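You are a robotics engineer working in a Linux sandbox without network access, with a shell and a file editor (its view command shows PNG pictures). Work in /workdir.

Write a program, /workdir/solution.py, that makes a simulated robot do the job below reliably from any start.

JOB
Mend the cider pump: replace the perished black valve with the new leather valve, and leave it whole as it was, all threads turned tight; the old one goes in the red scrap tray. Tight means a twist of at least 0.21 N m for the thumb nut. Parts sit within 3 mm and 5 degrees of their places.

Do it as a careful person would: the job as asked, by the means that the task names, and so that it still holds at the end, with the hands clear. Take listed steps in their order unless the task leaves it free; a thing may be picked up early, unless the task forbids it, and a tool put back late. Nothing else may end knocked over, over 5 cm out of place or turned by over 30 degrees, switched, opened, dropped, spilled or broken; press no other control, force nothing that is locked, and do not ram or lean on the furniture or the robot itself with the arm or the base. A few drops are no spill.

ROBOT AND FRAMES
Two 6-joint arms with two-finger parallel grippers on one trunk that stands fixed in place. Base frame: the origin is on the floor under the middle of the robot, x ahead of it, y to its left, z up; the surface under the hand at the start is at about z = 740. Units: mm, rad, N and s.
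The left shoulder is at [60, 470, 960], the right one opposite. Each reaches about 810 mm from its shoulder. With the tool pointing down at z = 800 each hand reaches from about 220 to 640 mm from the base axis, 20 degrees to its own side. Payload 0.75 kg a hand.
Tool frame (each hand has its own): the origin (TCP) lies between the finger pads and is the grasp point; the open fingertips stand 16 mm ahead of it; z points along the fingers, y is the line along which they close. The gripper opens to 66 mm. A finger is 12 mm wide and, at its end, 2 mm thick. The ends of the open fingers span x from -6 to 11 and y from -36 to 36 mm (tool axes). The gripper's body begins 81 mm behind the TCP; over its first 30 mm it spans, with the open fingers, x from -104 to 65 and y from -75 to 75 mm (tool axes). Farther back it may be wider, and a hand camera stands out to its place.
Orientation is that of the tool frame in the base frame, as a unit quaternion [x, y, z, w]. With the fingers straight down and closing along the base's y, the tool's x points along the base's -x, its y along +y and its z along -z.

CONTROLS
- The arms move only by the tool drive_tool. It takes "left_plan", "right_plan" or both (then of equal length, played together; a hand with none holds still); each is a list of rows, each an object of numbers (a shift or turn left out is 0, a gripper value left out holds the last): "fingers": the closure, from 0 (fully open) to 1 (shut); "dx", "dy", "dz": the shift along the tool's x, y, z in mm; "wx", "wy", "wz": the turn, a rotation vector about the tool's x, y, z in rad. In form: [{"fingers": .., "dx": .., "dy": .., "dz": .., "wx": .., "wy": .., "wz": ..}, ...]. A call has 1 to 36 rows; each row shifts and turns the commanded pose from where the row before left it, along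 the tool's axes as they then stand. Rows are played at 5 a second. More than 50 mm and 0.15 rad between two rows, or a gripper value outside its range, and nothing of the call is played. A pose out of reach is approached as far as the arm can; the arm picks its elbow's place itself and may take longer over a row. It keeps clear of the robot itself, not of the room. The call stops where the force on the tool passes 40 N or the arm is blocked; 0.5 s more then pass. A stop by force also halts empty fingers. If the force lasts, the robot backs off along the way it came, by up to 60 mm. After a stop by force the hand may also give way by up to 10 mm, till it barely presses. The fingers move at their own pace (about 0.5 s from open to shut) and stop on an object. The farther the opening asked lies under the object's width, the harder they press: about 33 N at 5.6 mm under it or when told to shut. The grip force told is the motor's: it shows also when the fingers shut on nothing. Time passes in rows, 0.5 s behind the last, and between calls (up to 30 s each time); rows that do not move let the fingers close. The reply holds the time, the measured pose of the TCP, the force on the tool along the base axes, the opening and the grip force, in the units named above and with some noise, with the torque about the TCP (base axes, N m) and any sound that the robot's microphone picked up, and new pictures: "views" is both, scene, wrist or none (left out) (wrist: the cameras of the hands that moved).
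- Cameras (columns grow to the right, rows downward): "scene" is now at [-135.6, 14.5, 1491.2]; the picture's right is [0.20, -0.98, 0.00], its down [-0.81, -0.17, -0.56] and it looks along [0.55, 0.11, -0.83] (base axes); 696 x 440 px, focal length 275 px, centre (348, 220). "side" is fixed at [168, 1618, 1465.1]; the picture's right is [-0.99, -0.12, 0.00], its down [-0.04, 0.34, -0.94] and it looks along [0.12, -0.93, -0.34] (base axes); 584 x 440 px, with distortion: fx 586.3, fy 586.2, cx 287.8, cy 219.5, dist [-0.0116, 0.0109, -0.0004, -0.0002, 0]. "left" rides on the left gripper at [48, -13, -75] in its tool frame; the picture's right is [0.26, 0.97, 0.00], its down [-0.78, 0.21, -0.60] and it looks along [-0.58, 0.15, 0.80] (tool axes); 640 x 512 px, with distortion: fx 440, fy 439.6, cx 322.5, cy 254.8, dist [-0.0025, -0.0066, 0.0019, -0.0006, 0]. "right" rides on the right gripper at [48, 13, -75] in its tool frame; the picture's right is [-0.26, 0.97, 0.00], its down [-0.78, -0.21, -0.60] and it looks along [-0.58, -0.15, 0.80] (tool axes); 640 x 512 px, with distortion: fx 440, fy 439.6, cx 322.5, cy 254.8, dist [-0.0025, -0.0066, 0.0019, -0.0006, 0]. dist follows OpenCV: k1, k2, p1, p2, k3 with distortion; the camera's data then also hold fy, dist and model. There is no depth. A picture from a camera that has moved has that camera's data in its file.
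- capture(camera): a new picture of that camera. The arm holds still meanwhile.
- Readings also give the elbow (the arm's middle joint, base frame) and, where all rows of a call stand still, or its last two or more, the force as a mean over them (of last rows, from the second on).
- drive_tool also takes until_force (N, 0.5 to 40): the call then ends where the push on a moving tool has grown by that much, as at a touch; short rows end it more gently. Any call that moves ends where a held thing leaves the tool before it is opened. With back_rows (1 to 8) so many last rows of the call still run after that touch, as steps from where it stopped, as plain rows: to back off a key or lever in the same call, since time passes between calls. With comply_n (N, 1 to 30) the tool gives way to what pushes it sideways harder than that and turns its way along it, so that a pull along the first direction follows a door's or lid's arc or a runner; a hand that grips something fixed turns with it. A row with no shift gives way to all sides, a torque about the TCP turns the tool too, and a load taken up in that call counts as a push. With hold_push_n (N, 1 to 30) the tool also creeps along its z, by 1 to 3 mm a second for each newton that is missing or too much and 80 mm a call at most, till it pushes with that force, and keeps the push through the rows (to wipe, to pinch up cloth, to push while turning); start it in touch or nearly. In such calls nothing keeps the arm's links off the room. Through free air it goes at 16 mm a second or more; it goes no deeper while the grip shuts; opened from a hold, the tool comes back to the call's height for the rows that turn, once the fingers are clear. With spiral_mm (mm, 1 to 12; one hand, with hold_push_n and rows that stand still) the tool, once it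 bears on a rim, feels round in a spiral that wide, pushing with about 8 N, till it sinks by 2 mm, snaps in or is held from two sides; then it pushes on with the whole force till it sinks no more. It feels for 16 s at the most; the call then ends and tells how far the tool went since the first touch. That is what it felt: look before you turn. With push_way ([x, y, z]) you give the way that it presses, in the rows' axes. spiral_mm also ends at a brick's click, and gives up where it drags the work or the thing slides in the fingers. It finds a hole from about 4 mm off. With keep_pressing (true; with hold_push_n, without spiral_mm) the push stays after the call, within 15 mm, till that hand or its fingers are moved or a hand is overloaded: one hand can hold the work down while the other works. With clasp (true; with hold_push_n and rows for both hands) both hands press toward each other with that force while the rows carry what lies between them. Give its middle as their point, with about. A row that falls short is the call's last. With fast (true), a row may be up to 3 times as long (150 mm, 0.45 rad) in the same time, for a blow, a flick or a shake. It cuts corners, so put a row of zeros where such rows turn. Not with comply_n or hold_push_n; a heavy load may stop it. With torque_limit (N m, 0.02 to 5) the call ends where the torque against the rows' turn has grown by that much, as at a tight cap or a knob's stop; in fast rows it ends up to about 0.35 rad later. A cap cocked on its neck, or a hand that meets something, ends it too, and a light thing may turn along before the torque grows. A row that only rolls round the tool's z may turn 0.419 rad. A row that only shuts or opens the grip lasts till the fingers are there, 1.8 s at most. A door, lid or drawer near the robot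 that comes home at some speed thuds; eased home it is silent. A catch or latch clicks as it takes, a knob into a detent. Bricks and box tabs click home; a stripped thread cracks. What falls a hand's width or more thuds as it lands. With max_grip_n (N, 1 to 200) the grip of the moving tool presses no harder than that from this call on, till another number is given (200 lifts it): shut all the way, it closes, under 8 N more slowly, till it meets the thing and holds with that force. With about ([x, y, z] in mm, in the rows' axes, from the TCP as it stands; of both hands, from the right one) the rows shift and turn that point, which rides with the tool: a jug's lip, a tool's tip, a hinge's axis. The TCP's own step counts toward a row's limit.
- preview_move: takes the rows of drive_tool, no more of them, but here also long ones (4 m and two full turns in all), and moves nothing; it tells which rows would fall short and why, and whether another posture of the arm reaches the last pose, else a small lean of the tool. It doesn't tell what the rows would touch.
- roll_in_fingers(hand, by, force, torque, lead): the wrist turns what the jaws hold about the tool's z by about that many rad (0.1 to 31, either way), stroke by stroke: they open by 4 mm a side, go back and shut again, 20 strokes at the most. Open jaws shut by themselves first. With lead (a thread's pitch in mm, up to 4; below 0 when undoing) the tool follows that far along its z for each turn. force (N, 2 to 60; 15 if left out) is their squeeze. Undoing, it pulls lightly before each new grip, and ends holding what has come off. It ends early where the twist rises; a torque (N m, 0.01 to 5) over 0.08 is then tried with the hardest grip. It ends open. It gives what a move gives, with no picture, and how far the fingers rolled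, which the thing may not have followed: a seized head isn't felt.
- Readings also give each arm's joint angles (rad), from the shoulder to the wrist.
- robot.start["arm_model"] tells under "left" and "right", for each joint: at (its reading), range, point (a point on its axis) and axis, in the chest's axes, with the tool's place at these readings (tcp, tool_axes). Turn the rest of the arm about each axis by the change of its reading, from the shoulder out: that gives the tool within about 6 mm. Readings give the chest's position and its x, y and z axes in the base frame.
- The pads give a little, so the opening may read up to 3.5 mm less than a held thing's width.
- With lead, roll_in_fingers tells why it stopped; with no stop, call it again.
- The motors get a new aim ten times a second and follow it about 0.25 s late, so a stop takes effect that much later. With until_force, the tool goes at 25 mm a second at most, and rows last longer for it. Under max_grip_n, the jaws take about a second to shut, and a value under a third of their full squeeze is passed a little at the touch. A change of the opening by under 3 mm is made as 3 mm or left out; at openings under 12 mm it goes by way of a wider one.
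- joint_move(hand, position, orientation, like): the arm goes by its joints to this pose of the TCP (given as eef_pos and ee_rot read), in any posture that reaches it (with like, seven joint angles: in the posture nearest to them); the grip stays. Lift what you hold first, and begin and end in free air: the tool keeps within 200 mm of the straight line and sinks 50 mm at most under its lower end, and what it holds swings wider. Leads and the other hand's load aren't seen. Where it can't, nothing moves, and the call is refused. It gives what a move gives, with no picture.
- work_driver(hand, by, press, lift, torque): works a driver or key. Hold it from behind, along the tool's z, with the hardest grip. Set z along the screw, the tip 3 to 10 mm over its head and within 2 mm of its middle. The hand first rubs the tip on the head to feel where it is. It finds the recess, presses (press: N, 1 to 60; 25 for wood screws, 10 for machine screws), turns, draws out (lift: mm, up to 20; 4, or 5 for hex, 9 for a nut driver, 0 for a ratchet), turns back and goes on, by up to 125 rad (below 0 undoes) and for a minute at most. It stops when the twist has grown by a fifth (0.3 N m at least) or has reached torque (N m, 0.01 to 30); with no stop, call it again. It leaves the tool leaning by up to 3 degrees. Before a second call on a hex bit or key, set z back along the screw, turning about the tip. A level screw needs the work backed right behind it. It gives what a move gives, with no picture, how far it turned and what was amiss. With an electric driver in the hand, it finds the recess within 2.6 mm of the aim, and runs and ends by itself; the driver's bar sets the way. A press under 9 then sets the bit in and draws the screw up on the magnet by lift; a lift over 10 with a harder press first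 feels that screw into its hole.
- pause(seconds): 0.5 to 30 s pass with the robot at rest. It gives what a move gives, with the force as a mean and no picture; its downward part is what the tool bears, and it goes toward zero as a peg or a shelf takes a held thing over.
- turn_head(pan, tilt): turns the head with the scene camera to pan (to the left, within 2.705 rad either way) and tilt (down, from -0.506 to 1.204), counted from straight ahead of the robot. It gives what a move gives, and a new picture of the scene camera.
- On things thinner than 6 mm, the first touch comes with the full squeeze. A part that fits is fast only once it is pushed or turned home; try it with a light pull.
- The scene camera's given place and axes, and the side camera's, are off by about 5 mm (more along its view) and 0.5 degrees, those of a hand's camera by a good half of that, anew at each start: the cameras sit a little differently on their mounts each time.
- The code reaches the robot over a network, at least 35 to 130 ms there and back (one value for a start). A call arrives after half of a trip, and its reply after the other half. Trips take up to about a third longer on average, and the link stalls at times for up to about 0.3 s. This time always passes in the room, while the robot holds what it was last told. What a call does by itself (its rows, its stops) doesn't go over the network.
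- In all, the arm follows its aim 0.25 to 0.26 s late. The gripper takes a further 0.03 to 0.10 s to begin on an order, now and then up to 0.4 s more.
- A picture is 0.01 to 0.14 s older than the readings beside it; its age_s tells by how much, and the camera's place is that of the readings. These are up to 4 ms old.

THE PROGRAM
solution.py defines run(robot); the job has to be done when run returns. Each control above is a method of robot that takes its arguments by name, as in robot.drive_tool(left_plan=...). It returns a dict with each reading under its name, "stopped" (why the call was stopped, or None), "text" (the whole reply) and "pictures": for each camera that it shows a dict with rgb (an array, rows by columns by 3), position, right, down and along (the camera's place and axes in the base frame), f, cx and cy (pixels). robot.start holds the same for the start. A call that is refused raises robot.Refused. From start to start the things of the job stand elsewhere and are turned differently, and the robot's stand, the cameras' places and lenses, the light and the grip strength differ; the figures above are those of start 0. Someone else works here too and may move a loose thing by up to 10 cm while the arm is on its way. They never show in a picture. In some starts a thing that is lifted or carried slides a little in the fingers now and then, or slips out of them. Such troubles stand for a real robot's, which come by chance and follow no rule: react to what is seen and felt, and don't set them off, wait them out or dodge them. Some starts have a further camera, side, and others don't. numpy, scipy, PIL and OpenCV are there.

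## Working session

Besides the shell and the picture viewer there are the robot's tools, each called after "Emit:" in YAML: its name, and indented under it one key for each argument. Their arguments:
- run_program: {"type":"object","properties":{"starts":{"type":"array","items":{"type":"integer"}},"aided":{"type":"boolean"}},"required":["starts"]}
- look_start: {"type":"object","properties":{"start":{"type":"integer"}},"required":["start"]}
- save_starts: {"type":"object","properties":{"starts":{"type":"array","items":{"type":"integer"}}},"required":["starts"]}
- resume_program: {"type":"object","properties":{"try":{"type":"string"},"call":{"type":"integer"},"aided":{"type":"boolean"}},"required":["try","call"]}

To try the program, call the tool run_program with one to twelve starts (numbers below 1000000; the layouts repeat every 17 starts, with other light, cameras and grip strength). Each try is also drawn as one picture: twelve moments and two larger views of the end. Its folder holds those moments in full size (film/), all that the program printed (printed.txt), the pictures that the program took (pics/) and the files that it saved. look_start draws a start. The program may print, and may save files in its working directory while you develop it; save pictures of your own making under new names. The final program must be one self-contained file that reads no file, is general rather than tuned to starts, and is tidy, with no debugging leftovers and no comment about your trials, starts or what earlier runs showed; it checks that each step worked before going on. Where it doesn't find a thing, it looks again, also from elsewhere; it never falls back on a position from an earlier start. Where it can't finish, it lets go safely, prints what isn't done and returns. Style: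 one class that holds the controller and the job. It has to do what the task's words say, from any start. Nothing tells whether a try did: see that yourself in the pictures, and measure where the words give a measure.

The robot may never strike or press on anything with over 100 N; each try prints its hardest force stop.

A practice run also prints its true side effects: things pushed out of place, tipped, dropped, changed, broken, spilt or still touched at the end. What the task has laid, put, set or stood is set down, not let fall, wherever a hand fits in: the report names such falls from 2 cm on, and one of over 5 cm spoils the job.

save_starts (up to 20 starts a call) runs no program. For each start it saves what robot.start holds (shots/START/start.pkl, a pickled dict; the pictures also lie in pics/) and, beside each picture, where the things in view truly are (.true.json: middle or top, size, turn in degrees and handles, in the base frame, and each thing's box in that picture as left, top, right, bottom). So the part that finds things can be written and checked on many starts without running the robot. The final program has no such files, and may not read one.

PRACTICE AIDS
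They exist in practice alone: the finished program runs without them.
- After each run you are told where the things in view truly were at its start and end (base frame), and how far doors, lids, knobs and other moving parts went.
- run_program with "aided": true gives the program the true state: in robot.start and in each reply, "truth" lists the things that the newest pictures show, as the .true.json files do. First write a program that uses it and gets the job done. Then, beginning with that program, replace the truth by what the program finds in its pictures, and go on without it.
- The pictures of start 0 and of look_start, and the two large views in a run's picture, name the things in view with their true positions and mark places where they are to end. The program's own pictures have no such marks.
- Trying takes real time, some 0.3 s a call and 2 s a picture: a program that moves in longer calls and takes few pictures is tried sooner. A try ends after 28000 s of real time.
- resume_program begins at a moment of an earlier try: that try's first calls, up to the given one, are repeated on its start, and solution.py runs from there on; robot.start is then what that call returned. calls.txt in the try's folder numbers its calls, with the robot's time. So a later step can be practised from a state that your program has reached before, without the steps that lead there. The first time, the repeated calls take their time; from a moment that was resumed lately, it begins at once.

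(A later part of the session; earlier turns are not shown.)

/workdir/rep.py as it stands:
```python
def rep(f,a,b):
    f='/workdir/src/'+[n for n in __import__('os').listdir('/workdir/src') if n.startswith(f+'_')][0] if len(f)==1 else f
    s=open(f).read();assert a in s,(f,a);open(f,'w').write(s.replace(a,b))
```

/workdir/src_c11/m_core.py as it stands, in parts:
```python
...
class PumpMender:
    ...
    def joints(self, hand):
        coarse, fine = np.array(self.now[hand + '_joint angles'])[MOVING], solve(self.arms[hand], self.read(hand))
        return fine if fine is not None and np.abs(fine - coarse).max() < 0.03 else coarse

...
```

Emit:
run_program:
  starts: [22,24,25,30,33,18,20,26,2,10,11,15]
  aided: true

```text
start 22: the program ran to its end; ended at 1579 s after 1018 calls; force stops 0; side effects: none; picture: runs/042_start22/film.png
truly, at the start (base frame, mm): cider pump foot middle [375.0, 69.0, 822.0], turned -59.0 degrees; new leather valve middle [405.0, 363.0, 753.0], turned -94.0 degrees; copper barrel middle [375.0, 69.0, 836.0], turned -59.0 degrees; pump plunger middle [375.0, 69.0, 875.0], turned -59.0 degrees; pump head middle [359.0, 60.0, 899.0], turned -59.0 degrees; thumb nut middle [345.0, 119.0, 905.0], turned -59.0 degrees; thumb nut middle [405.0, 19.0, 905.0], turned -59.0 degrees; plunger grip middle [375.0, 69.0, 946.0], turned -59.0 degrees; red scrap tray top [439.0, -249.0, 744.0], turned -77.0 degrees; red scrap tray middle [439.0, -249.0, 752.0], turned -77.0 degrees; white spares dish middle [405.0, 363.0, 746.0], turned -94.0 degrees
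truly, at the end (base frame, mm): cider pump foot middle [374.0, 68.0, 822.0], turned -59.0 degrees; new leather valve middle [373.0, 67.0, 791.0], turned -148.0 degrees; copper barrel middle [373.0, 68.0, 836.0], turned -65.0 degrees; pump head middle [359.0, 58.0, 899.0], turned -59.0 degrees; thumb nut middle [344.0, 118.0, 905.0], turned 161.0 degrees; thumb nut middle [404.0, 18.0, 905.0], turned -86.0 degrees; plunger grip middle [375.0, 67.0, 946.0], turned -71.0 degrees; perished black valve middle [449.0, -252.0, 753.0], turned -131.0 degrees; red scrap tray top [439.0, -249.0, 744.0], turned -77.0 degrees; white spares dish middle [405.0, 363.0, 746.0], turned -94.0 degrees; red scrap tray middle [439.0, -249.0, 752.0], turned -77.0 degrees
t1578 #408 t652 RECOVER old valve ['lution.py", line 936, in drive', 'y", line 1082, in notice_slips'] | #471 t753 RECOVER guard ['on.py", line 1495, in approach', 'ution.py", line 1176, in sight'] | #892 t1417 NOFOLLOW time: 1417.4 | #904 t1430 RECOVER second nut ['on.py", line 1706, in recentre', 'tion.py", line 1511, in centre'] | #924 t1458 NOFOLLOW time: 1458.5 | #963 t1507 NOFOLLOW time: 1507.1 | #998 t1548 NOFOLLOW time: 1547.7 | steps done: 18

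start 24: the program ran to its end; ended at 1510 s after 1050 calls; force stops 0; side effects: none; picture: runs/042_start24/film.png
truly, at the start (base frame, mm): cider pump foot middle [376.0, 72.0, 822.0], turned -129.0 degrees; new leather valve middle [500.0, 440.0, 753.0], turned -90.0 degrees; copper barrel middle [376.0, 72.0, 836.0], turned -129.0 degrees; pump plunger middle [376.0, 72.0, 875.0], turned -129.0 degrees; pump head middle [362.0, 83.0, 899.0], turned -129.0 degrees; thumb nut middle [412.0, 117.0, 905.0], turned -129.0 degrees; thumb nut middle [340.0, 27.0, 905.0], turned -129.0 degrees; plunger grip middle [376.0, 72.0, 946.0], turned -129.0 degrees; red scrap tray top [559.0, -157.0, 744.0], turned -91.0 degrees; red scrap tray middle [559.0, -157.0, 752.0], turned -91.0 degrees
truly, at the end (base frame, mm): cider pump foot middle [376.0, 72.0, 822.0], turned -129.0 degrees; new leather valve middle [374.0, 72.0, 791.0], turned -173.0 degrees; copper barrel middle [376.0, 71.0, 836.0], turned -128.0 degrees; pump plunger middle [376.0, 70.0, 876.0], turned -114.0 degrees; pump head middle [362.0, 83.0, 899.0], turned -129.0 degrees; thumb nut middle [412.0, 118.0, 905.0], turned -69.0 degrees; thumb nut middle [340.0, 27.0, 905.0], turned -51.0 degrees; plunger grip middle [376.0, 70.0, 946.0], turned -115.0 degrees; perished black valve middle [559.0, -159.0, 753.0], turned -174.0 degrees; red scrap tray top [559.0, -157.0, 744.0], turned -91.0 degrees; white spares dish middle [500.0, 440.0, 746.0], turned -90.0 degrees
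truly, parts that move: brown carton back bottom flap turns from 90 (shut) to 0 (open) degrees: 0 at the start, 0 to 0 on the way, 0 at the end
t1510 #122 t217 RECOVER first nut ['lution.py", line 936, in drive', 'y", line 1082, in notice_slips'] | #694 t1012 RECOVER first nut ['on.py", line 1495, in approach', 'ution.py", line 1176, in sight'] | #917 t1358 NOFOLLOW time: 1357.9 | #955 t1404 NOFOLLOW time: 1404.2 | #991 t1440 NOFOLLOW time: 1439.8 | #1019 t1473 NOFOLLOW time: 1473.1 | steps done: 18

start 25: the program ran to its end; ended at 1197 s after 850 calls; force stops 1, the hardest at 40 N; side effects: none; picture: runs/042_start25/film.png
truly, at the start (base frame, mm): cider pump foot middle [413.0, 61.0, 822.0], turned -77.0 degrees; new leather valve middle [500.0, 333.0, 753.0], turned -93.0 degrees; copper barrel middle [413.0, 61.0, 836.0], turned -77.0 degrees; pump plunger middle [413.0, 61.0, 875.0], turned -77.0 degrees; pump head middle [395.0, 57.0, 899.0], turned -77.0 degrees; thumb nut middle [399.0, 117.0, 905.0], turned -77.0 degrees; thumb nut middle [426.0, 4.0, 905.0], turned -77.0 degrees; plunger grip middle [413.0, 61.0, 946.0], turned -77.0 degrees; red scrap tray top [588.0, -258.0, 744.0], turned -75.0 degrees
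truly, at the end (base frame, mm): cider pump foot middle [413.0, 61.0, 822.0], turned -78.0 degrees; new leather valve middle [414.0, 63.0, 791.0], turned -135.0 degrees; copper barrel middle [413.0, 61.0, 836.0], turned 179.0 degrees; pump plunger middle [413.0, 61.0, 875.0], turned -78.0 degrees; pump head middle [396.0, 57.0, 899.0], turned -78.0 degrees; thumb nut middle [414.0, 237.0, 749.0], turned -115.0 degrees; thumb nut middle [295.0, -12.0, 752.0], turned 129.0 degrees; plunger grip middle [413.0, 61.0, 946.0], turned -78.0 degrees; perished black valve middle [591.0, -257.0, 753.0], turned -128.0 degrees; red scrap tray top [588.0, -258.0, 744.0], turned -75.0 degrees; white spares dish middle [500.0, 333.0, 746.0], turned -93.0 degrees; red scrap tray middle [588.0, -258.0, 752.0], turned -75.0 degrees
t1197 #173 t273 RECOVER second nut ['on.py", line 1706, in recentre', 'tion.py", line 1511, in centre'] | #187 t291 RECOVER second nut ['on.py", line 1505, in approach', 'tion.py", line 1511, in centre'] | #252 t380 RECOVER second nut ['on.py", line 1706, in recentre', 'tion.py", line 1511, in centre'] | #801 t1121 RECOVER second nut ['lution.py", line 936, in drive', 'y", line 1082, in notice_slips'] | #820 t1148 RECOVER second nut ['on.py", line 1505, in approach', 'tion.py", line 1511, in centre'] | #829 t1164 RECOVER second nut ['on.py", line 1503, in approach', 'ution.py", line 1176, in sight'] | #848 t1190 RECOVER second nut ['on.py", line 1505, in approach', 'tion.py", line 1511, in centre'] | Stopped, as dev limit. Not done: start the second nut on its rod; start the first nut on its rod; run the firs | steps done: 11

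start 30: the program ran to its end; ended at 1458 s after 1011 calls; force stops 0; side effects: none; picture: runs/042_start30/film.png
truly, at the start (base frame, mm): cider pump foot middle [419.0, -34.0, 822.0], turned -44.0 degrees; new leather valve middle [453.0, 219.0, 753.0], turned -93.0 degrees; copper barrel middle [419.0, -34.0, 836.0], turned -44.0 degrees; pump head middle [406.0, -47.0, 899.0], turned -44.0 degrees; thumb nut middle [377.0, 6.0, 905.0], turned -44.0 degrees; thumb nut middle [461.0, -74.0, 905.0], turned -44.0 degrees; plunger grip middle [419.0, -34.0, 946.0], turned -44.0 degrees; red scrap tray top [502.0, -371.0, 744.0], turned -98.0 degrees; white spares dish middle [453.0, 219.0, 746.0], turned -93.0 degrees; red scrap tray middle [502.0, -371.0, 752.0], turned -98.0 degrees
truly, at the end (base frame, mm): cider pump foot middle [420.0, -35.0, 822.0], turned -45.0 degrees; new leather valve middle [420.0, -36.0, 791.0], turned -120.0 degrees; copper barrel middle [420.0, -35.0, 836.0], turned -45.0 degrees; pump plunger middle [421.0, -36.0, 876.0], turned -50.0 degrees; pump head middle [408.0, -48.0, 899.0], turned -45.0 degrees; thumb nut middle [378.0, 6.0, 906.0], turned -26.0 degrees; thumb nut middle [461.0, -75.0, 905.0], turned 120.0 degrees; plunger grip middle [421.0, -36.0, 946.0], turned -50.0 degrees; perished black valve middle [505.0, -373.0, 753.0], turned -100.0 degrees; red scrap tray top [502.0, -371.0, 744.0], turned -98.0 degrees; red scrap tray middle [502.0, -371.0, 752.0], turned -98.0 degrees; white spares dish middle [453.0, 219.0, 746.0], turned -93.0 degrees; striped shirt middle [621.0, 496.0, 770.0], its own corners (two of the hem, then the upper outer ends) [[633.0, 464.0, 749.0], [640.0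, 490.0, 741.0], [708.0, 554.0, 741.0], [522.0, 469.0, 742.0]], the middle of its top edge [605.0, 540.0, 742.0], 21% lying open
t1458 #937 t1375 NOFOLLOW time: 1374.8 | #980 t1422 NOFOLLOW time: 1421.7 | steps done: 18

start 33: the program ran to its end; ended at 614 s after 350 calls; force stops 0; side effects: none; picture: runs/042_start33/film.png
truly, at the start (base frame, mm): cider pump foot middle [309.0, 69.0, 822.0], turned -130.0 degrees; new leather valve middle [450.0, 390.0, 753.0], turned -90.0 degrees; copper barrel middle [309.0, 69.0, 836.0], turned -130.0 degrees; pump plunger middle [309.0, 69.0, 875.0], turned -130.0 degrees; pump head middle [295.0, 81.0, 899.0], turned -130.0 degrees; thumb nut middle [346.0, 113.0, 905.0], turned -130.0 degrees; thumb nut middle [272.0, 24.0, 905.0], turned -130.0 degrees; plunger grip middle [309.0, 69.0, 946.0], turned -130.0 degrees; red scrap tray top [512.0, -206.0, 744.0], turned -94.0 degrees; white spares dish middle [450.0, 390.0, 746.0], turned -90.0 degrees; red scrap tray middle [512.0, -206.0, 752.0], turned -94.0 degrees
truly, at the end (base frame, mm): cider pump foot middle [308.0, 69.0, 822.0], turned -130.0 degrees; new leather valve middle [450.0, 390.0, 753.0], turned -90.0 degrees; valve guard middle [307.0, 70.0, 799.0], turned -130.0 degrees; copper barrel middle [290.0, -296.0, 767.0], turned -142.0 degrees; pump plunger middle [317.0, -396.0, 802.0], turned 98.0 degrees; pump head middle [331.0, -386.0, 779.0], turned 128.0 degrees; thumb nut middle [442.0, 207.0, 749.0], turned 113.0 degrees; thumb nut middle [324.0, -190.0, 749.0], turned 33.0 degrees; plunger grip middle [317.0, -396.0, 873.0], turned 98.0 degrees; perished black valve middle [307.0, 70.0, 791.0], turned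 -130.0 degrees; red scrap tray top [514.0, -207.0, 744.0], turned -94.0 degrees; white spares dish middle [450.0, 390.0, 746.0], turned -90.0 degrees; red scrap tray middle [514.0, -207.0, 752.0], turned -94.0 degrees
t614 #304 SOUND heard: thud | #304 t516 RECOVER barrel ['lution.py", line 936, in drive', 'y", line 1082, in notice_slips'] | Stopped, as I cannot find the barrel. Not done: lift off the barrel; take out the valve guard; lay the old val | steps done: 4

start 18: the program ran to its end; ended at 2579 s after 1877 calls; force stops 0; side effects: none; picture: runs/042_start18/film.png
truly, at the start (base frame, mm): cider pump foot middle [463.0, 55.0, 822.0], turned -62.0 degrees; new leather valve middle [503.0, 322.0, 753.0], turned -91.0 degrees; copper barrel middle [463.0, 55.0, 836.0], turned -62.0 degrees; pump plunger middle [463.0, 55.0, 875.0], turned -62.0 degrees; pump head middle [447.0, 46.0, 899.0], turned -62.0 degrees; thumb nut middle [435.0, 106.0, 905.0], turned -62.0 degrees; thumb nut middle [490.0, 4.0, 905.0], turned -62.0 degrees; plunger grip middle [463.0, 55.0, 946.0], turned -62.0 degrees; red scrap tray top [518.0, -224.0, 744.0], turned -88.0 degrees; white spares dish middle [503.0, 322.0, 746.0], turned -91.0 degrees; red scrap tray middle [518.0, -224.0, 752.0], turned -88.0 degrees
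truly, at the end (base frame, mm): cider pump foot middle [466.0, 41.0, 822.0], turned -68.0 degrees; new leather valve middle [465.0, 41.0, 791.0], turned -141.0 degrees; copper barrel middle [465.0, 41.0, 836.0], turned -64.0 degrees; pump plunger middle [466.0, 41.0, 875.0], turned -92.0 degrees; pump head middle [449.0, 34.0, 899.0], turned -68.0 degrees; thumb nut middle [444.0, 95.0, 906.0], turned -112.0 degrees; thumb nut middle [488.0, -12.0, 904.0], turned -137.0 degrees; plunger grip middle [466.0, 41.0, 946.0], turned -91.0 degrees; red scrap tray top [518.0, -224.0, 744.0], turned -88.0 degrees; white spares dish middle [503.0, 322.0, 746.0], turned -91.0 degrees; red scrap tray middle [518.0, -224.0, 752.0], turned -88.0 degrees
t2579 #1046 t1446 RECOVER None ['y", line 1780, in start_thread', 'ution.py", line 1557, in bring'] | #1624 t2274 NOFOLLOW time: 2274.0 | #1650 t2303 NOFOLLOW time: 2303.0 | #1671 t2327 RECOVER second nut ['ution.py", line 1826, in wring', 'ution.py", line 1717, in twist'] | #1690 t2359 NOFOLLOW time: 2358.8 | #1724 t2396 NOFOLLOW time: 2395.9 | #1757 t2437 NOFOLLOW time: 2436.6 | #1786 t2470 NOFOLLOW time: 2470.3 | steps done: 18

start 20: the program ran to its end; ended at 1544 s after 1026 calls; force stops 0; side effects: none; picture: runs/042_start20/film.png
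truly, at the start (base frame, mm): cider pump foot middle [403.0, -72.0, 822.0], turned -61.0 degrees; new leather valve middle [453.0, 282.0, 753.0], turned -88.0 degrees; copper barrel middle [403.0, -72.0, 836.0], turned -61.0 degrees; pump plunger middle [403.0, -73.0, 875.0], turned -61.0 degrees; pump head middle [387.0, -81.0, 899.0], turned -60.0 degrees; thumb nut middle [374.0, -22.0, 905.0], turned -60.0 degrees; thumb nut middle [432.0, -123.0, 905.0], turned -61.0 degrees; plunger grip middle [403.0, -73.0, 946.0], turned -61.0 degrees; red scrap tray top [457.0, -309.0, 744.0], turned -90.0 degrees; red scrap tray middle [457.0, -309.0, 752.0], turned -90.0 degrees
truly, at the end (base frame, mm): cider pump foot middle [400.0, -73.0, 822.0], turned -59.0 degrees; new leather valve middle [400.0, -72.0, 791.0], turned 115.0 degrees; copper barrel middle [401.0, -73.0, 836.0], turned -64.0 degrees; pump plunger middle [401.0, -74.0, 876.0], turned -58.0 degrees; pump head middle [385.0, -82.0, 899.0], turned -59.0 degrees; thumb nut middle [370.0, -23.0, 905.0], turned 138.0 degrees; thumb nut middle [430.0, -123.0, 905.0], turned -35.0 degrees; plunger grip middle [402.0, -74.0, 946.0], turned -57.0 degrees; perished black valve middle [463.0, -309.0, 753.0], turned -132.0 degrees; red scrap tray top [458.0, -309.0, 744.0], turned -90.0 degrees; red scrap tray middle [458.0, -309.0, 752.0], turned -90.0 degrees; white spares dish middle [453.0, 282.0, 746.0], turned -88.0 degrees
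t1544 #54 t101 RECOVER first nut ['on.py", line 1706, in recentre', 'tion.py", line 1511, in centre'] | #926 t1420 NOFOLLOW time: 1420.3 | #964 t1467 NOFOLLOW time: 1466.6 | #1000 t1509 NOFOLLOW time: 1509.1 | steps done: 18

start 26: the program ran to its end; ended at 1448 s after 930 calls; force stops 0; side effects: none; picture: runs/042_start26/film.png
truly, at the start (base frame, mm): cider pump foot middle [377.0, 117.0, 822.0], turned -83.0 degrees; new leather valve middle [450.0, 490.0, 753.0], turned -90.0 degrees; copper barrel middle [377.0, 117.0, 836.0], turned -83.0 degrees; pump plunger middle [377.0, 117.0, 875.0], turned -83.0 degrees; pump head middle [359.0, 115.0, 899.0], turned -83.0 degrees; thumb nut middle [371.0, 174.0, 905.0], turned -83.0 degrees; thumb nut middle [384.0, 59.0, 905.0], turned -83.0 degrees; plunger grip middle [377.0, 117.0, 946.0], turned -83.0 degrees; red scrap tray top [514.0, -104.0, 744.0], turned -76.0 degrees; red scrap tray middle [514.0, -104.0, 752.0], turned -76.0 degrees; white spares dish middle [450.0, 490.0, 746.0], turned -90.0 degrees
truly, at the end (base frame, mm): cider pump foot middle [376.0, 117.0, 822.0], turned -84.0 degrees; new leather valve middle [376.0, 116.0, 791.0], turned -25.0 degrees; copper barrel middle [375.0, 116.0, 836.0], turned -73.0 degrees; pump plunger middle [376.0, 115.0, 876.0], turned -83.0 degrees; pump head middle [358.0, 114.0, 899.0], turned -84.0 degrees; thumb nut middle [370.0, 174.0, 906.0], turned -166.0 degrees; thumb nut middle [382.0, 59.0, 905.0], turned -62.0 degrees; plunger grip middle [376.0, 115.0, 946.0], turned -83.0 degrees; perished black valve middle [518.0, -103.0, 753.0], turned -124.0 degrees; red scrap tray top [514.0, -104.0, 744.0], turned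 -76.0 degrees; white spares dish middle [450.0, 490.0, 746.0], turned -90.0 degrees
t1447 #486 t792 RECOVER barrel ['on.py", line 1495, in approach', 'ution.py", line 1176, in sight'] | #841 t1338 NOFOLLOW time: 1338.2 | #907 t1413 NOFOLLOW time: 1413.3 | steps done: 18

start 2: the program ran to its end; ended at 1424 s after 946 calls; force stops 0; side effects: none; picture: runs/042_start2/film.png
truly, at the start (base frame, mm): cider pump foot middle [397.0, 36.0, 822.0], turned -105.0 degrees; new leather valve middle [455.0, 404.0, 753.0], turned -91.0 degrees; copper barrel middle [397.0, 36.0, 836.0], turned -105.0 degrees; pump plunger middle [397.0, 36.0, 875.0], turned -105.0 degrees; pump head middle [379.0, 41.0, 899.0], turned -105.0 degrees; thumb nut middle [412.0, 92.0, 905.0], turned -105.0 degrees; thumb nut middle [382.0, -20.0, 905.0], turned -105.0 degrees; plunger grip middle [397.0, 36.0, 946.0], turned -105.0 degrees; red scrap tray top [482.0, -178.0, 744.0], turned -89.0 degrees; red scrap tray middle [482.0, -178.0, 752.0], turned -89.0 degrees
truly, at the end (base frame, mm): cider pump foot middle [397.0, 35.0, 822.0], turned -104.0 degrees; new leather valve middle [397.0, 37.0, 791.0], turned -34.0 degrees; copper barrel middle [396.0, 35.0, 836.0], turned -105.0 degrees; pump plunger middle [397.0, 34.0, 875.0], turned -110.0 degrees; pump head middle [380.0, 39.0, 899.0], turned -104.0 degrees; thumb nut middle [411.0, 92.0, 905.0], turned 23.0 degrees; thumb nut middle [382.0, -21.0, 905.0], turned -25.0 degrees; plunger grip middle [397.0, 34.0, 946.0], turned -110.0 degrees; perished black valve middle [487.0, -175.0, 753.0], turned -142.0 degrees; red scrap tray top [482.0, -178.0, 744.0], turned -89.0 degrees; white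 spares dish middle [455.0, 404.0, 746.0], turned -91.0 degrees; red scrap tray middle [482.0, -178.0, 752.0], turned -89.0 degrees
t1424 #634 t962 RECOVER first nut ['on.py", line 1495, in approach', 'ution.py", line 1176, in sight'] | #879 t1344 NOFOLLOW time: 1344.5 | #916 t1387 NOFOLLOW time: 1386.8 | steps done: 18

start 10: the program ran to its end; ended at 1443 s after 916 calls; force stops 0; side effects: none; picture: runs/042_start10/film.png
truly, at the start (base frame, mm): cider pump foot middle [357.0, -36.0, 822.0], turned -87.0 degrees; new leather valve middle [450.0, 340.0, 753.0], turned -90.0 degrees; copper barrel middle [357.0, -36.0, 836.0], turned -87.0 degrees; pump plunger middle [357.0, -36.0, 875.0], turned -87.0 degrees; pump head middle [339.0, -37.0, 899.0], turned -87.0 degrees; thumb nut middle [354.0, 22.0, 905.0], turned -87.0 degrees; thumb nut middle [360.0, -93.0, 905.0], turned -87.0 degrees; plunger grip middle [357.0, -35.0, 946.0], turned -87.0 degrees; red scrap tray top [471.0, -245.0, 744.0], turned -84.0 degrees; red scrap tray middle [471.0, -245.0, 752.0], turned -84.0 degrees
truly, at the end (base frame, mm): cider pump foot middle [363.0, -36.0, 822.0], turned -85.0 degrees; new leather valve middle [362.0, -36.0, 791.0], turned -147.0 degrees; copper barrel middle [364.0, -37.0, 836.0], turned -87.0 degrees; pump plunger middle [363.0, -38.0, 876.0], turned -87.0 degrees; pump head middle [345.0, -38.0, 899.0], turned -85.0 degrees; thumb nut middle [358.0, 22.0, 906.0], turned -71.0 degrees; thumb nut middle [367.0, -94.0, 905.0], turned -38.0 degrees; plunger grip middle [363.0, -38.0, 946.0], turned -87.0 degrees; perished black valve middle [476.0, -244.0, 753.0], turned -138.0 degrees; red scrap tray top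 [471.0, -245.0, 744.0], turned -84.0 degrees; white spares dish middle [450.0, 340.0, 746.0], turned -90.0 degrees; red scrap tray middle [471.0, -245.0, 752.0], turned -84.0 degrees
t1443 #596 t946 RECOVER second nut ['on.py", line 1495, in approach', 'ution.py", line 1176, in sight'] | #826 t1326 NOFOLLOW time: 1326.0 | #855 t1364 NOFOLLOW time: 1364.4 | #893 t1411 NOFOLLOW time: 1411.0 | steps done: 18

start 11: the program ran to its end; ended at 1329 s after 926 calls; force stops 0; side effects: none; picture: runs/042_start11/film.png
truly, at the start (base frame, mm): cider pump foot middle [388.0, 95.0, 822.0], turned -73.0 degrees; new leather valve middle [451.0, 299.0, 753.0], turned -91.0 degrees; copper barrel middle [388.0, 95.0, 836.0], turned -73.0 degrees; pump plunger middle [388.0, 95.0, 875.0], turned -73.0 degrees; pump head middle [370.0, 90.0, 899.0], turned -73.0 degrees; thumb nut middle [371.0, 151.0, 905.0], turned -73.0 degrees; thumb nut middle [404.0, 40.0, 905.0], turned -73.0 degrees; plunger grip middle [388.0, 95.0, 946.0], turned -73.0 degrees; red scrap tray top [538.0, -303.0, 744.0], turned -123.0 degrees; white spares dish middle [451.0, 299.0, 746.0], turned -91.0 degrees
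truly, at the end (base frame, mm): cider pump foot middle [387.0, 94.0, 822.0], turned -73.0 degrees; new leather valve middle [386.0, 95.0, 791.0], turned -130.0 degrees; copper barrel middle [388.0, 93.0, 836.0], turned -75.0 degrees; pump plunger middle [389.0, 94.0, 875.0], turned -70.0 degrees; pump head middle [370.0, 88.0, 899.0], turned -73.0 degrees; thumb nut middle [371.0, 150.0, 905.0], turned 142.0 degrees; thumb nut middle [404.0, 39.0, 905.0], turned -87.0 degrees; plunger grip middle [389.0, 94.0, 946.0], turned -70.0 degrees; perished black valve middle [539.0, -302.0, 753.0], turned -153.0 degrees; red scrap tray top [538.0, -303.0, 744.0], turned -123.0 degrees; white spares dish middle [451.0, 299.0, 746.0], turned -91.0 degrees; red scrap tray middle [538.0, -303.0, 752.0], turned -123.0 degrees
t1329 #895 t1291 NOFOLLOW time: 1291.3 | steps done: 18

start 15: the program ran to its end; ended at 2146 s after 1432 calls; force stops 0; side effects: none; picture: runs/042_start15/film.png
truly, at the start (base frame, mm): cider pump foot middle [422.0, 108.0, 822.0], turned -119.0 degrees; new leather valve middle [500.0, 440.0, 753.0], turned -90.0 degrees; copper barrel middle [422.0, 108.0, 836.0], turned -119.0 degrees; pump plunger middle [422.0, 108.0, 875.0], turned -119.0 degrees; pump head middle [406.0, 117.0, 899.0], turned -119.0 degrees; thumb nut middle [450.0, 159.0, 905.0], turned -119.0 degrees; thumb nut middle [394.0, 58.0, 905.0], turned -119.0 degrees; plunger grip middle [422.0, 108.0, 946.0], turned -119.0 degrees; red scrap tray top [591.0, -131.0, 744.0], turned -94.0 degrees
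truly, at the end (base frame, mm): cider pump foot middle [422.0, 108.0, 822.0], turned -118.0 degrees; new leather valve middle [423.0, 107.0, 791.0], turned -162.0 degrees; copper barrel middle [422.0, 108.0, 836.0], turned -121.0 degrees; pump plunger middle [422.0, 106.0, 876.0], turned -117.0 degrees; pump head middle [406.0, 115.0, 899.0], turned -118.0 degrees; thumb nut middle [449.0, 159.0, 905.0], turned 12.0 degrees; thumb nut middle [395.0, 56.0, 905.0], turned -159.0 degrees; plunger grip middle [422.0, 106.0, 946.0], turned -118.0 degrees; perished black valve middle [591.0, -131.0, 753.0], turned 70.0 degrees; red scrap tray top [591.0, -131.0, 744.0], turned -94.0 degrees; white spares dish middle [500.0, 440.0, 746.0], turned -90.0 degrees
t2145 #701 t1093 RECOVER None ['n.py", line 1959, in pass_gate', 'n.py", line 1602, in pass_gate'] | #1072 t1583 RECOVER None ['olution.py", line 1972, in spy', 'y", line 1794, in start_thread'] | #1130 t1674 RECOVER first nut ['lution.py", line 936, in drive', 'y", line 1082, in notice_slips'] | #1334 t2025 NOFOLLOW time: 2024.7 | #1403 t2104 NOFOLLOW time: 2104.5 | steps done: 18
```

```bash
cd /workdir
grep -A16 NOFOLLOW runs/042_start2/dev.txt | cut -c1-260 | head -40; grep -n "STEP 15" -A60 runs/042_start2/dev.txt | grep -v "^[0-9]*-[a-z]" | cut -c1-130 | head -70; ls runs/042_start2
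```

```text
  #879 t1344 NOFOLLOW time: 1344.5
left_eef_pos: [411.9, 90.9, 916.5]
left_ee_rot: [0.819, 0.574, 0.022, -0.004]
left_contact_force: [-1.6, 0.4, -0.4]
left_wrist_torque: [0.0, 0.05, -0.15]
left_width: 27.0
left_gripper_force: 32.7
left_joint angles: [0.84, 0.618, 0.0, 1.133, -0.045, 1.393, -1.072]
left_elbow: [208.1, 304.0, 1170.0]
right_eef_pos: [298.0, -377.6, 1058.2]
right_ee_rot: [0.019, 0.999, 0.03, -0.012]
right_contact_force: [-1.0, -1.2, -1.7]
right_wrist_torque: [0.04, -0.07, 0.02]
right_width: 38.0
right_gripper_force: 0.1
right_joint angles: [0.321, -0.342, 0.0, 1.93, 0.065, 1.557, 0.356]
right_elbow: [18.0, -484.0, 1263.1]
--
  #916 t1387 NOFOLLOW time: 1386.8
left_eef_pos: [297.1, 385.6, 1059.1]
left_ee_rot: [-0.006, 1.0, 0.019, 0.008]
left_contact_force: [1.6, -0.7, 1.2]
left_wrist_torque: [0.06, 0.05, 0.0]
left_width: 38.0
left_gripper_force: 0.1
left_joint angles: [0.375, -0.354, 0.0, 1.936, -0.04, 1.56, 0.387]
left_elbow: [15.1, 488.0, 1261.9]
right_eef_pos: [380.8, -22.3, 919.5]
right_ee_rot: [0.747, -0.665, -0.031, -0.002]
right_contact_force: [-4.7, -5.0, 0.1]
right_wrist_torque: [0.15, 0.02, -0.46]
right_width: 26.5
right_gripper_force: 33.0
right_joint angles: [0.927, 0.757, 0.0, 0.874, 0.061, 1.501, -0.764]
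right_elbow: [209.9, -271.0, 1137.0]
444:  #866 t1323 === STEP 15 first nut
445-  #866 t1323 turning False left span 1.2 lean 0.00
446-  #868 t1328 went right [ 300. -380. 1060.] off [-0.5 -2.1 -0.2] 4s
447-  #869 t1332 went left [411.9  88.  948.7] off [ 0.3 -0.1  0.4] 4s
448-  #870 t1332 v122 foot ok q0.65 c0.66 n567 d [-0.1 -0.1  0.8] tilt 0.1 
449-  #870 t1332 v122 first nut ok q0.93 c0.84 n109 d [-0.4  0.1 -0.6] tilt 0.0 err [ 0.5 -0.9 -0.9] true [411.0, 92.0, 906.0] yaw
450-  #871 t1333 settle x0 [0.6 0.4 0.6] [0.  0.1 0. ]
451-  #872 t1333 v123 foot ok q0.66 c0.68 n591 d [0.1 0.2 0.1] tilt 0.1 
452-  #872 t1333 v123 first nut ok q0.93 c0.83 n119 d [-0.2 -0.2 -1. ] tilt 0.1 err [ 0.7 -1.1 -1.3] true [411.0, 92.0, 906.0] yaw
453-  #874 t1336 settle x1 [ 0.2 -0.  -0.6] [-0.1  0.1  0.1]
454-  #876 t1338 clamp left first nut 25.2 32.9
455-  #879 STOP stopped in row 3 (left hand): the torque grew by the amount asked; the commanded pose is now the measured one
456-  #879 t1344 NOFOLLOW time: 1344.5
477-  #881 t1346 v124 foot ok q0.70 c0.65 n665 d [ 0.2 -0.5 -0.3] tilt 0.1 
478-  #881 t1346 v124 first nut ok q0.94 c0.69 n137 d [-0.1 -0.  -0.3] tilt 0.0 err [ 0.8 -1.  -1. ] true [411.0, 92.0, 906.0] yaw
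479-  #886 t1352 settle x4 [-0.1  0.6 -0.8] [ 0.7 -0.1  0.1]
480-  #888 t1354 clamp left first nut 27.0 33.7
481-  #901 t1364 wring 0.28 x14 25.0
482-Done: tighten the first nut
483-  #904 t1368 === STEP 16 second nut
484-  #904 t1368 turning False right span 1.1 lean 0.00
485-  #906 t1374 went left [ 300.  380. 1060.] off [-1.1 -0.9  0.7] 5s
486-  #907 t1378 went right [382.3 -24.4 948. ] off [-4.6  0.5 -1.9] 4s
487-  #908 t1378 v125 foot ok q0.75 c0.50 n584 d [-0.1  0.4 -0.8] tilt 0.3 
488-  #908 t1378 v125 second nut ok q0.89 c0.74 n114 d [-0.2  0.3 -0.2] tilt 0.0 err [ 0.   0.2 -0.2] true [382.0, -21.0, 905.0] y
489-  #910 t1381 settle x1 [1.  0.  1.6] [ 0.1 -0.  -0.3]
490-  #911 t1381 v126 foot ok q0.75 c0.47 n597 d [0.3 0.5 0.3] tilt 0.1 
491-  #911 t1381 v126 second nut ok q0.94 c0.56 n124 d [-0.2  0.5 -0.4] tilt 0.0 err [ 0.   0.5 -0.4] true [382.0, -21.0, 905.0] y
492-  #913 t1384 settle x1 [-0.4 -0.8 -0.6] [-0.   0.3 -0.1]
493-  #915 t1386 clamp right second nut 27.0 33.2
494-  #916 STOP stopped in row 2 (right hand): the torque grew by the amount asked; the commanded pose is now the measured one
495-  #916 t1387 NOFOLLOW time: 1386.8
calls.txt
dev.txt
film
film.png
log.pkl
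pics
printed.txt
solution.py
```

```bash
cd /workdir; grep -n "STEP 4 " -A42 runs/042_start33/dev.txt | cut -c1-170
```

```text
115:  #283 t482 === STEP 4 barrel
116-  #285 t488 went right [ 194.  -379.7 1019.1] off [1.2 2.  1.9] 5s
117-  #286 t488 v31 plunger ok q0.63 c0.76 n257 d [ 2.6 -1.3 -3.7] tilt 0.4 err [-2.7 -1.4 -0.9] true [317.0, -396.0, 802.0] yaw 98 tilt 0
118-  #286 t488 take barrel right lean 1.15 merit 0.93 to [ 445. -440.  740.]
119-  #288 t496 went right [280.2  22.8 897.3] off [ 1.8 -2.  -2.3] 4s
120-  #289 t496 v32 foot ok q0.93 c0.82 n121 d [-1.3 -4.5 -1.9] tilt 1.3 
121-  #289 t496 v32 barrel ok q0.94 c0.84 n81 d [-0.1  0.   0. ] tilt 0.1 err [ 0.9 -1.   0. ] true [307.0, 70.0, 836.0] yaw -130 tilt 0
122-  #290 t498 settle x0 [-0.8 -0.6 -1.7] [ 0.1  0.3 -0.3]
123-  #291 t498 v33 foot ok q0.94 c0.85 n134 d [ 0.7  0.7 -0.3] tilt 0.5 
124-  #291 t498 v33 barrel ok q1.00 c0.85 n91 d [ 0.   0.2 -0. ] tilt 0.1 err [ 0.9 -0.8  0. ] true [307.0, 70.0, 836.0] yaw -130 tilt 0
125-  #294 t502 settle x2 [-0.3 -0.8  0.2] [ 0.6 -0.4  0.5]
126-  #296 t504 clamp right barrel 55.1 32.4
127-  #301 t510 slide to 42 x5: 41.4 aside [-0.8  0.4 -0.2] [-0.3 -1.5] F [-0.2, 0.4, -3.7]
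128-  #302 t510 v34 barrel ok q1.00 c0.79 n95 d [-0.5 -0.3 -0.1] tilt 0.8 err [ 0.4 -1.1 -0.7] true [307.0, 71.0, 878.0] yaw -130 tilt 1
129-  #304 SOUND heard: thud
130-  #304 STOP stopped in row 13 (right hand): the held thing left the tool; the commanded pose is now the measured one
131-  #304 t516 RECOVER barrel ['lution.py", line 936, in drive', 'y", line 1082, in notice_slips']
132-  #307 t523 went right [ 257.1 -183.8  991. ] off [-1.9  2.5 -0.2] 4s
133-  #308 t523 v35 barrel BAD q0.23 c0.00 n139 d [ 20.5 -12.7   7. ] tilt 0.2 err [106.1 112.5  30. ] true [290.0, -296.0, 767.0] yaw -142 tilt 90
134-  #308 t523 v35 barrel BAD q0.14 c0.00 n134 d [-12.    0.4   0.9] tilt 0.3 err [ 73.3 125.8  23.9] true [290.0, -296.0, 767.0] yaw -142 tilt 90
135-  #309 t526 went right [ 193.7 -190.9 1092.6] off [ 0.9 -2.   2.4] 3s
136-  #310 t526 v36 barrel BAD q0.44 c0.63 n110 d [ 278.5 -289.3  728.6] tilt 11.0 err [-24.6  15.8  10.6] true [290.0, -296.0, 767.0] yaw -142 tilt 90
137-  #311 t530 went right [ 117.5 -104.2 1092.6] off [ 1.  -0.2  1.4] 4s
138-  #312 t530 v37 barrel BAD q0.40 c0.40 n104 d [ 277.1 -290.6  739.2] tilt 4.5 err [-19.5   5.3  22. ] true [290.0, -296.0, 767.0] yaw -142 tilt 90
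139-  #313 t534 went right [ 283.3  -80.6 1092.6] off [ 0.2 -0.3 -0.2] 4s
140-  #314 t534 v38 barrel BAD q0.36 c0.75 n35 d [ 289.9 -299.9  741.4] tilt 6.3 err [-0.8  2.8 24.1] true [290.0, -296.0, 767.0] yaw -142 tilt 90
141-  #315 t539 went right [ 112.7 -347.2 1092.6] off [ 2.6  1.4 -2.4] 5s
142-  #316 t539 v39 barrel BAD q0.37 c0.53 n107 d [ 266.6 -298.5  731.5] tilt 9.3 err [-36.7   0.6  13.8] true [290.0, -296.0, 767.0] yaw -142 tilt 90
143-  #317 t543 went right [ 284.4 -331.6 1092.6] off [-1.6  0.9 -0.2] 4s
144-  #318 t543 v40 barrel BAD q0.43 c0.40 n93 d [ 298.1 -318.   721.9] tilt 2.0 err [  3.4 -20.1   4.9] true [290.0, -296.0, 767.0] yaw -142 tilt 90
145-  #320 t547 went right [ 300. -380. 1060.] off [-0.7 -0.7  0.5] 2s
146-  #321 t551 went left [ 121.8  107.5 1090.8] off [-0.4  1.   2.1] 4s
147-  #322 t551 v41 barrel BAD q0.67 c0.00 n71 d [665.8 114.9 732.2] tilt 0.8 err [371.1 414.1  15.2] true [290.0, -296.0, 767.0] yaw -142 tilt 90
148-  #323 t555 went left [ 287.2   84.4 1090.8] off [ 2.   1.1 -2.2] 4s
149-  #324 t555 v42 barrel BAD q0.85 c0.00 n73 d [308.4  68.1 719.8] tilt 0.5 err [ 12.9 368.    2.8] true [290.0, -296.0, 767.0] yaw -142 tilt 90
150-  #325 t560 went left [ 115.8  351.7 1090.8] off [ 0.1 -0.1  0.4] 5s
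151-  #326 t560 v43 barrel BAD q0.44 c0.00 n65 d [670.7  53.  730.7] tilt 2.1 err [374.1 353.9  13.7] true [290.0, -296.0, 767.0] yaw -142 tilt 90
152-  #327 t563 went left [ 287.2  336.3 1090.8] off [-2.7  1.3  0.3] 4s
153-  #328 t563 v44 barrel BAD q0.51 c0.00 n121 d [414.5 356.4 776.8] tilt 4.7 err [115.1 656.1  59.6] true [290.0, -296.0, 767.0] yaw -142 tilt 90
154-  #329 t567 went left [ 300.  380. 1060.] off [-0.3  0.8  2.3] 3s
155-  #330 t570 went right [ 236.  -186.2 1024.8] off [ 0.5 -0.2 -2.1] 3s
156-  #331 t570 v45 barrel BAD q0.55 c0.64 n124 d [ 278.6 -295.3  719.9] tilt 17.1 err [-23.7  17.1   0.7] true [290.0, -296.0, 767.0] yaw -142 tilt 90
157-  #332 t574 went right [ 158.6  -93.3 1024.8] off [-1.4  0.5  2.8] 4s
```

```bash
cd /workdir; python3 - <<'E'
from rep import rep
rep('m',"        if np.abs(motors.aim - self.joints(hand)).max() > 0.25:","        if not self.now['stopped'] and np.abs(motors.aim - self.joints(hand)).max() > 0.25:")
E
for r in runs/042*; do echo $r $(grep -h "wring" $r/dev.txt | grep -v RECOVER | awk '{print $4,$5,$6}' | tr '\n' ';'); done; grep -h "left the tool" -B3 -A6 runs/042_start{22,24,15}/dev.txt | cut -c1-175
```

```text
runs/042_start10 0.52 x4 25.1;0.35 x10 25.1;0.51 x4 25.3;
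runs/042_start11 0.42 x6 25.0;0.29 x13 25.0;0.55 x7 25.4;
runs/042_start15 0.36 x5 26.7;0.35 x13 25.1;0.44 x4 25.1;
runs/042_start18 0.00 x9 26.0;0.17 x9 25.7;0.29 x10 27.3;0.37 x10 26.0;0.63 x6 25.3;0.12 x8 25.7;0.26 x8 26.0;0.37 x8 26.4;
runs/042_start2 0.36 x6 25.0;0.28 x14 25.0;0.45 x6 25.0;
runs/042_start20 0.37 x8 25.1;0.40 x10 25.3;0.36 x3 27.0;
runs/042_start22 0.46 x8 25.1;0.36 x7 25.1;0.39 x3 27.0;
runs/042_start24 0.35 x6 25.1;0.21 x13 25.1;0.48 x4 26.6;0.46 x7 25.1;
runs/042_start25
runs/042_start26 0.39 x8 25.0;0.34 x12 25.0;0.37 x3 27.0;
runs/042_start30 0.41 x8 25.4;0.33 x14 26.5;0.39 x7 25.1;
runs/042_start33
  #400 t641 clamp right old valve 24.3 32.9
  #405 t646 slide to 32 x5: 33.0 aside [-0.2  0.3 -0.2] [-0.6 -1.1] F [-3.7, -7.7, -1.6]
  #406 t646 v51 old valve ok q0.67 c0.99 n185 d [ 2.6  1.2 -2.1] tilt 1.1 err [ 0.8  0.1 -0.9] true [374.0, 69.0, 824.0] yaw -59 tilt 0
  #408 STOP stopped in row 13 (right hand): the held thing left the tool; the commanded pose is now the measured one
  #408 t652 RECOVER old valve ['lution.py", line 936, in drive', 'y", line 1082, in notice_slips']
  #411 t659 went right [ 342.1 -251.6  910.5] off [0.5 0.9 0.6] 4s
  #412 t659 v52 old valve ok q0.94 c0.52 n108 d [ 7.4 -2.9  3.3] tilt 0.3 err [-2.2 -1.  -0.7] true [449.0, -252.0, 753.0] yaw -131 tilt 0
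  #413 t662 went right [ 252.6 -252.2 1095.8] off [-0.3 -0.4  0.2] 3s
  #414 t662 v53 tray ok q0.96 c0.81 n200 d [ 445.7 -250.6  728.7] tilt 3.2 err [  2.5   0.4 -10.8] true [439.0, -249.0, 752.0] yaw -77 tilt 0
  #415 t668 went right [ 344.8 -249.8  902.8] off [-0.4  0.8 -0.6] 6s
--
  #118 t211 v14 first nut ok q0.93 c0.55 n94 d [ 0.2 -1.2 -1.4] tilt 1.2 err [ 1.  -2.4 -1. ] true [415.0, 116.0, 942.0] yaw 83 tilt 1
  #120 t216 went left [444.7 241.6 795.7] off [-0.8  0.9  0.5] 6s
  #121 t216 v15 first nut BAD q0.34 c0.48 n95 d [ -0.9   2.5 -10.9] tilt 0.3 err [ 1.7  1.5 21.6] true [444.0, 251.0, 749.0] yaw 96 tilt 0
  #122 STOP stopped in row 1 (left hand): the held thing left the tool; the commanded pose is now the measured one
  #122 t217 RECOVER first nut ['lution.py", line 936, in drive', 'y", line 1082, in notice_slips']
  #125 t224 went left [345.7 243.7 914.3] off [-0.6 -0.9  0.4] 4s
  #126 t224 v16 first nut ok q0.85 c0.66 n55 d [0.6 1.2 0.8] tilt 0.0 err [3.2 0.2 0.8] true [444.0, 251.0, 749.0] yaw 96 tilt 0
Done: take off the first nut
  #126 t224 === STEP 2 second nut
  #126 t224 turning False right span 1.1 lean 0.00
--
  #1123 t1666 v155 first nut ok q0.96 c0.78 n120 d [ 0.2 -0.2  0.7] tilt 0.1 err [ 0.4  1.  -1.3] true [441.0, 283.0, 749.0] yaw 152 tilt 0
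  #1125 t1669 settle x1 [ 0.5 -0.1 -0.6] [ 0.  -0.3 -0. ]
  #1127 t1671 clamp left first nut 25.1 33.5
  #1130 STOP stopped in row 1 (left hand): the held thing left the tool; the commanded pose is now the measured one
  #1130 t1674 RECOVER first nut ['lution.py", line 936, in drive', 'y", line 1082, in notice_slips']
  #1133 t1682 went left [350.9 279.2 908.4] off [ 1.4  1.6 -0.4] 4s
  #1134 t1682 v156 first nut ok q0.90 c0.47 n56 d [ 2.  -4.2  0.4] tilt 0.1 err [-1.3 -1.3  0.4] true [444.0, 281.0, 749.0] yaw 141 tilt 0
  #1134 t1682 turning True left span 1.1 lean 0.00
  #1134 t1682 take first nut left lean 0.00 merit 1.03 to [456.3 154.5 903. ]
  #1136 t1690 went left [449.  276.4 792.4] off [-1.1 -1.6  0. ] 4s
```

```bash
cd /workdir; grep -n "STEP 11 " -A62 runs/042_start25/dev.txt | cut -c1-170 | cut -d- -f2-
```

```text
395:  #755 t1054 === STEP 11 second nut
  #755 t1054 turning True right span 0.8 lean 0.19
  #755 t1054 turning True right span 0.8 lean 0.19
  #755 t1054 take second nut left lean 0.00 merit 1.02 to [285.   0. 740.]
  #757 t1063 went right [ 300. -380. 1060.] off [-0.6 -0.3 -0.4] 5s
  #758 t1068 went left [317.5 240.1 790. ] off [1.  0.  0.9] 5s
  #759 t1068 v113 second nut ok q0.83 c0.85 n110 d [-1.3  0.4  2. ] tilt 0.5 err [-1.6 -0.  -0. ] true [315.0, 236.0, 749.0] yaw 172 tilt 0
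  #760 t1070 settle x0 [-0.3  0.8 -0.3] [-0.  -0.1 -0.2]
  #761 t1070 v114 second nut ok q0.76 c0.78 n123 d [-0.1  0.4  0.4] tilt 0.7 err [-1.6  0.4  0.3] true [315.0, 236.0, 749.0] yaw 172 tilt 0
  #764 t1073 settle x2 [-0.2  0.1 -0.6] [-0.1 -0.3  0. ]
  #766 t1075 clamp left second nut 26.7 33.4
  #768 t1077 slide to 22 x2: 21.0 aside [ 0.2  0.3 -0. ] [-0.5  0.4] F [2.7, -2.2, -5.0]
  #769 t1077 v115 second nut ok q0.88 c0.79 n91 d [ 0.1 -0.6 -0.5] tilt 0.7 err [-2.  -0.3 -0.1] true [315.0, 236.0, 770.0] yaw 172 tilt 0
  #771 t1083 went left [285.5   0.5 793.2] off [ 0.3  0.7 -0.5] 6s
  #772 t1083 v116 second nut ok q0.83 c0.63 n90 d [0.5 0.3 1.3] tilt 0.5 err [-1.   0.6 -0.2] true [284.0, -4.0, 782.0] yaw 128 tilt 1
  #773 t1084 settle x0 [-0.1  0.   0.4] [-0.3 -0.2  0.1]
  #778 t1089 slide to -14 x5: 0.1 aside [0.2 0.1 0.3] [-1.2  1.9] F [-1.9, 5.2, 13.9]
  #782 t1092 v117 second nut ok q0.73 c0.63 n116 d [-0.7 -0.2 -1.6] tilt 0.6 err [-1.3 -0.6 -1.6] true [284.0, -6.0, 749.0] yaw 128 tilt 0
  #782 t1092 take second nut right lean 0.19 merit 1.03 to [428.7   8.9 903. ]
  #785 t1102 went left [ 300.  380. 1060.] off [-0.3 -2.   0.7] 7s
  #786 t1106 went right [287.1  -9.4 789.7] off [-0.1 -0.  -0.2] 5s
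  #787 t1106 v118 second nut ok q0.94 c0.72 n114 d [1.2 0.  2.4] tilt 0.2 err [-0.1 -0.5  0.9] true [284.0, -6.0, 749.0] yaw 128 tilt 0
  #788 t1108 settle x0 [-0.4 -0.3 -0.3] [-0.   0.1  0. ]
  #789 t1108 v119 second nut ok q0.95 c0.73 n125 d [-0.1 -0.3  0.5] tilt 0.1 err [-0.2 -0.8  1.3] true [284.0, -6.0, 749.0] yaw 128 tilt 0
  #794 t1114 settle x4 [-0.4  1.   0.2] [0.2 0.  0.1]
  #796 t1115 clamp right second nut 25.2 33.2
  #799 t1118 slide to 22 x3: 22.6 aside [-0.1  0.  -0.3] [0.2 0. ] F [4.2, 4.9, -4.0]
  #800 t1118 v120 second nut ok q0.78 c0.71 n85 d [-0.3  0.5 -0.9] tilt 0.4 err [-0.5 -0.4  0.9] true [284.0, -6.0, 771.0] yaw 128 tilt 0
  #801 STOP stopped in row 4 (right hand): the held thing left the tool; the commanded pose is now the measured one
  #801 t1121 RECOVER second nut ['lution.py", line 936, in drive', 'y", line 1082, in notice_slips']
  #804 t1128 went right [194.3 -43.3 909.1] off [-0.1 -1.1 -0.3] 4s
  #805 t1128 v121 second nut ok q0.76 c0.54 n54 d [ 2.7  2.4 -3.1] tilt 0.2 err [-2.   0.3 -6.1] true [290.0, -15.0, 752.0] yaw 148 tilt 52
  #805 t1128 turning True right span 0.8 lean 0.19
  #805 t1128 take second nut right lean 0.19 merit 1.03 to [428.7   8.9 903. ]
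  #807 t1136 went right [293.3 -17.4 788.2] off [0.8 0.1 0.1] 4s
  #808 t1136 v122 second nut BAD q0.53 c0.51 n108 d [ 1.8  7.7 -2.1] tilt 0.5 err [-0.1  8.  -8.2] true [290.0, -15.0, 752.0] yaw 148 tilt 52
  #808 t1136 v122 second nut ok q0.57 c0.50 n109 d [ 1.6  7.  -1.5] tilt 1.8 err [-0.2  7.4 -7.6] true [290.0, -15.0, 752.0] yaw 148 tilt 52
  #809 t1137 settle x0 [-1.6 -0.2  0.2] [-0.   0.  -0.2]
  #810 t1137 v123 second nut ok q0.58 c0.49 n119 d [-0.5  2.4 -3.3] tilt 0.2 err [ -0.9   9.7 -10.8] true [290.0, -15.0, 752.0] yaw 148 tilt 52
  #819 t1147 settle x8 [-4.6 -1.1 -6.6] [-0.8 -0.6  0.9]
  #820 t1148 RECOVER second nut ['on.py", line 1505, in approach', 'tion.py", line 1511, in centre']
  #823 t1154 went right [198.1 -31.7 901.2] off [-0.5  1.7 -2.3] 4s
  #824 t1154 v124 second nut ok q0.82 c0.63 n55 d [ 4.5 -7.9 -3.6] tilt 0.2 err [  2.6   1.8 -14.4] true [291.0, -15.0, 752.0] yaw 148 tilt 52
  #824 t1154 turning True right span 0.8 lean 0.19
  #824 t1154 take second nut right lean 0.19 merit 1.03 to [428.7   8.9 903. ]
  #826 t1162 went right [298.9 -15.9 779.8] off [-0.6 -0.1 -2.7] 4s
  #827 t1162 v125 second nut ok q0.55 c0.43 n112 d [-0.6  7.8  4. ] tilt 0.7 err [  2.1   9.6 -10.4] true [291.0, -15.0, 752.0] yaw 148 tilt 52
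  #828 t1164 settle x0 [ 0.9 -0.2  1.4] [ 0.3  0.1 -0.2]
  #829 t1164 v126 second nut BAD q0.53 c0.55 n120 d [-5.   2.1 -5.1] tilt 0.1 err [ -3.   11.7 -15.5] true [291.0, -15.0, 752.0] yaw 148 tilt 52
  #829 t1164 v126 second nut BAD q0.54 c0.55 n112 d [ -2.3   0.3 -14.9] tilt 1.6 err [ -0.1  10.1 -25.4] true [291.0, -15.0, 752.0] yaw 148 tilt 52
  #829 t1164 RECOVER second nut ['on.py", line 1503, in approach', 'ution.py", line 1176, in sight']
  #832 t1170 went right [201.9 -31.5 901.7] off [0.1 1.7 2.3] 4s
  #833 t1170 v127 second nut ok q0.83 c0.61 n55 d [ 0.1 -7.4 -3. ] tilt 0.2 err [  2.1   2.2 -13.4] true [291.0, -15.0, 752.0] yaw 148 tilt 52
  #833 t1170 turning True right span 0.8 lean 0.19
  #833 t1170 take second nut right lean 0.19 merit 1.03 to [428.7   8.9 903. ]
  #835 t1178 went right [298.4 -15.5 780.9] off [-0.2 -1.7 -3.4] 4s
  #836 t1178 v128 second nut ok q0.56 c0.45 n109 d [-1.3  4.6 -3.7] tilt 0.8 err [  0.9   6.8 -17.1] true [291.0, -15.0, 752.0] yaw 148 tilt 52
  #837 t1180 settle x0 [-0.2  0.3  0.7] [-0.1 -0.   0. ]
  #838 t1180 v129 second nut BAD q0.55 c0.50 n121 d [-4.   7.4  0.9] tilt 0.2 err [ -3.2  14.2 -16.1] true [291.0, -15.0, 752.0] yaw 148 tilt 52
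  #838 t1180 v129 second nut ok q0.56 c0.49 n121 d [-0.7  6.2  0.5] tilt 1.6 err [ -0.   13.2 -16.6] true [291.0, -15.0, 752.0] yaw 148 tilt 52
  #839 STOP stopped in row 4 (right hand): the force on the tool passed its limit at 40 N (the readings are from after the stop); the commande
  #847 t1190 settle x8 [ -6.4  -5.1 -12.8] [-2.   0.4  0.4]
  #848 t1190 RECOVER second nut ['on.py", line 1505, in approach', 'tion.py", line 1511, in centre']
```

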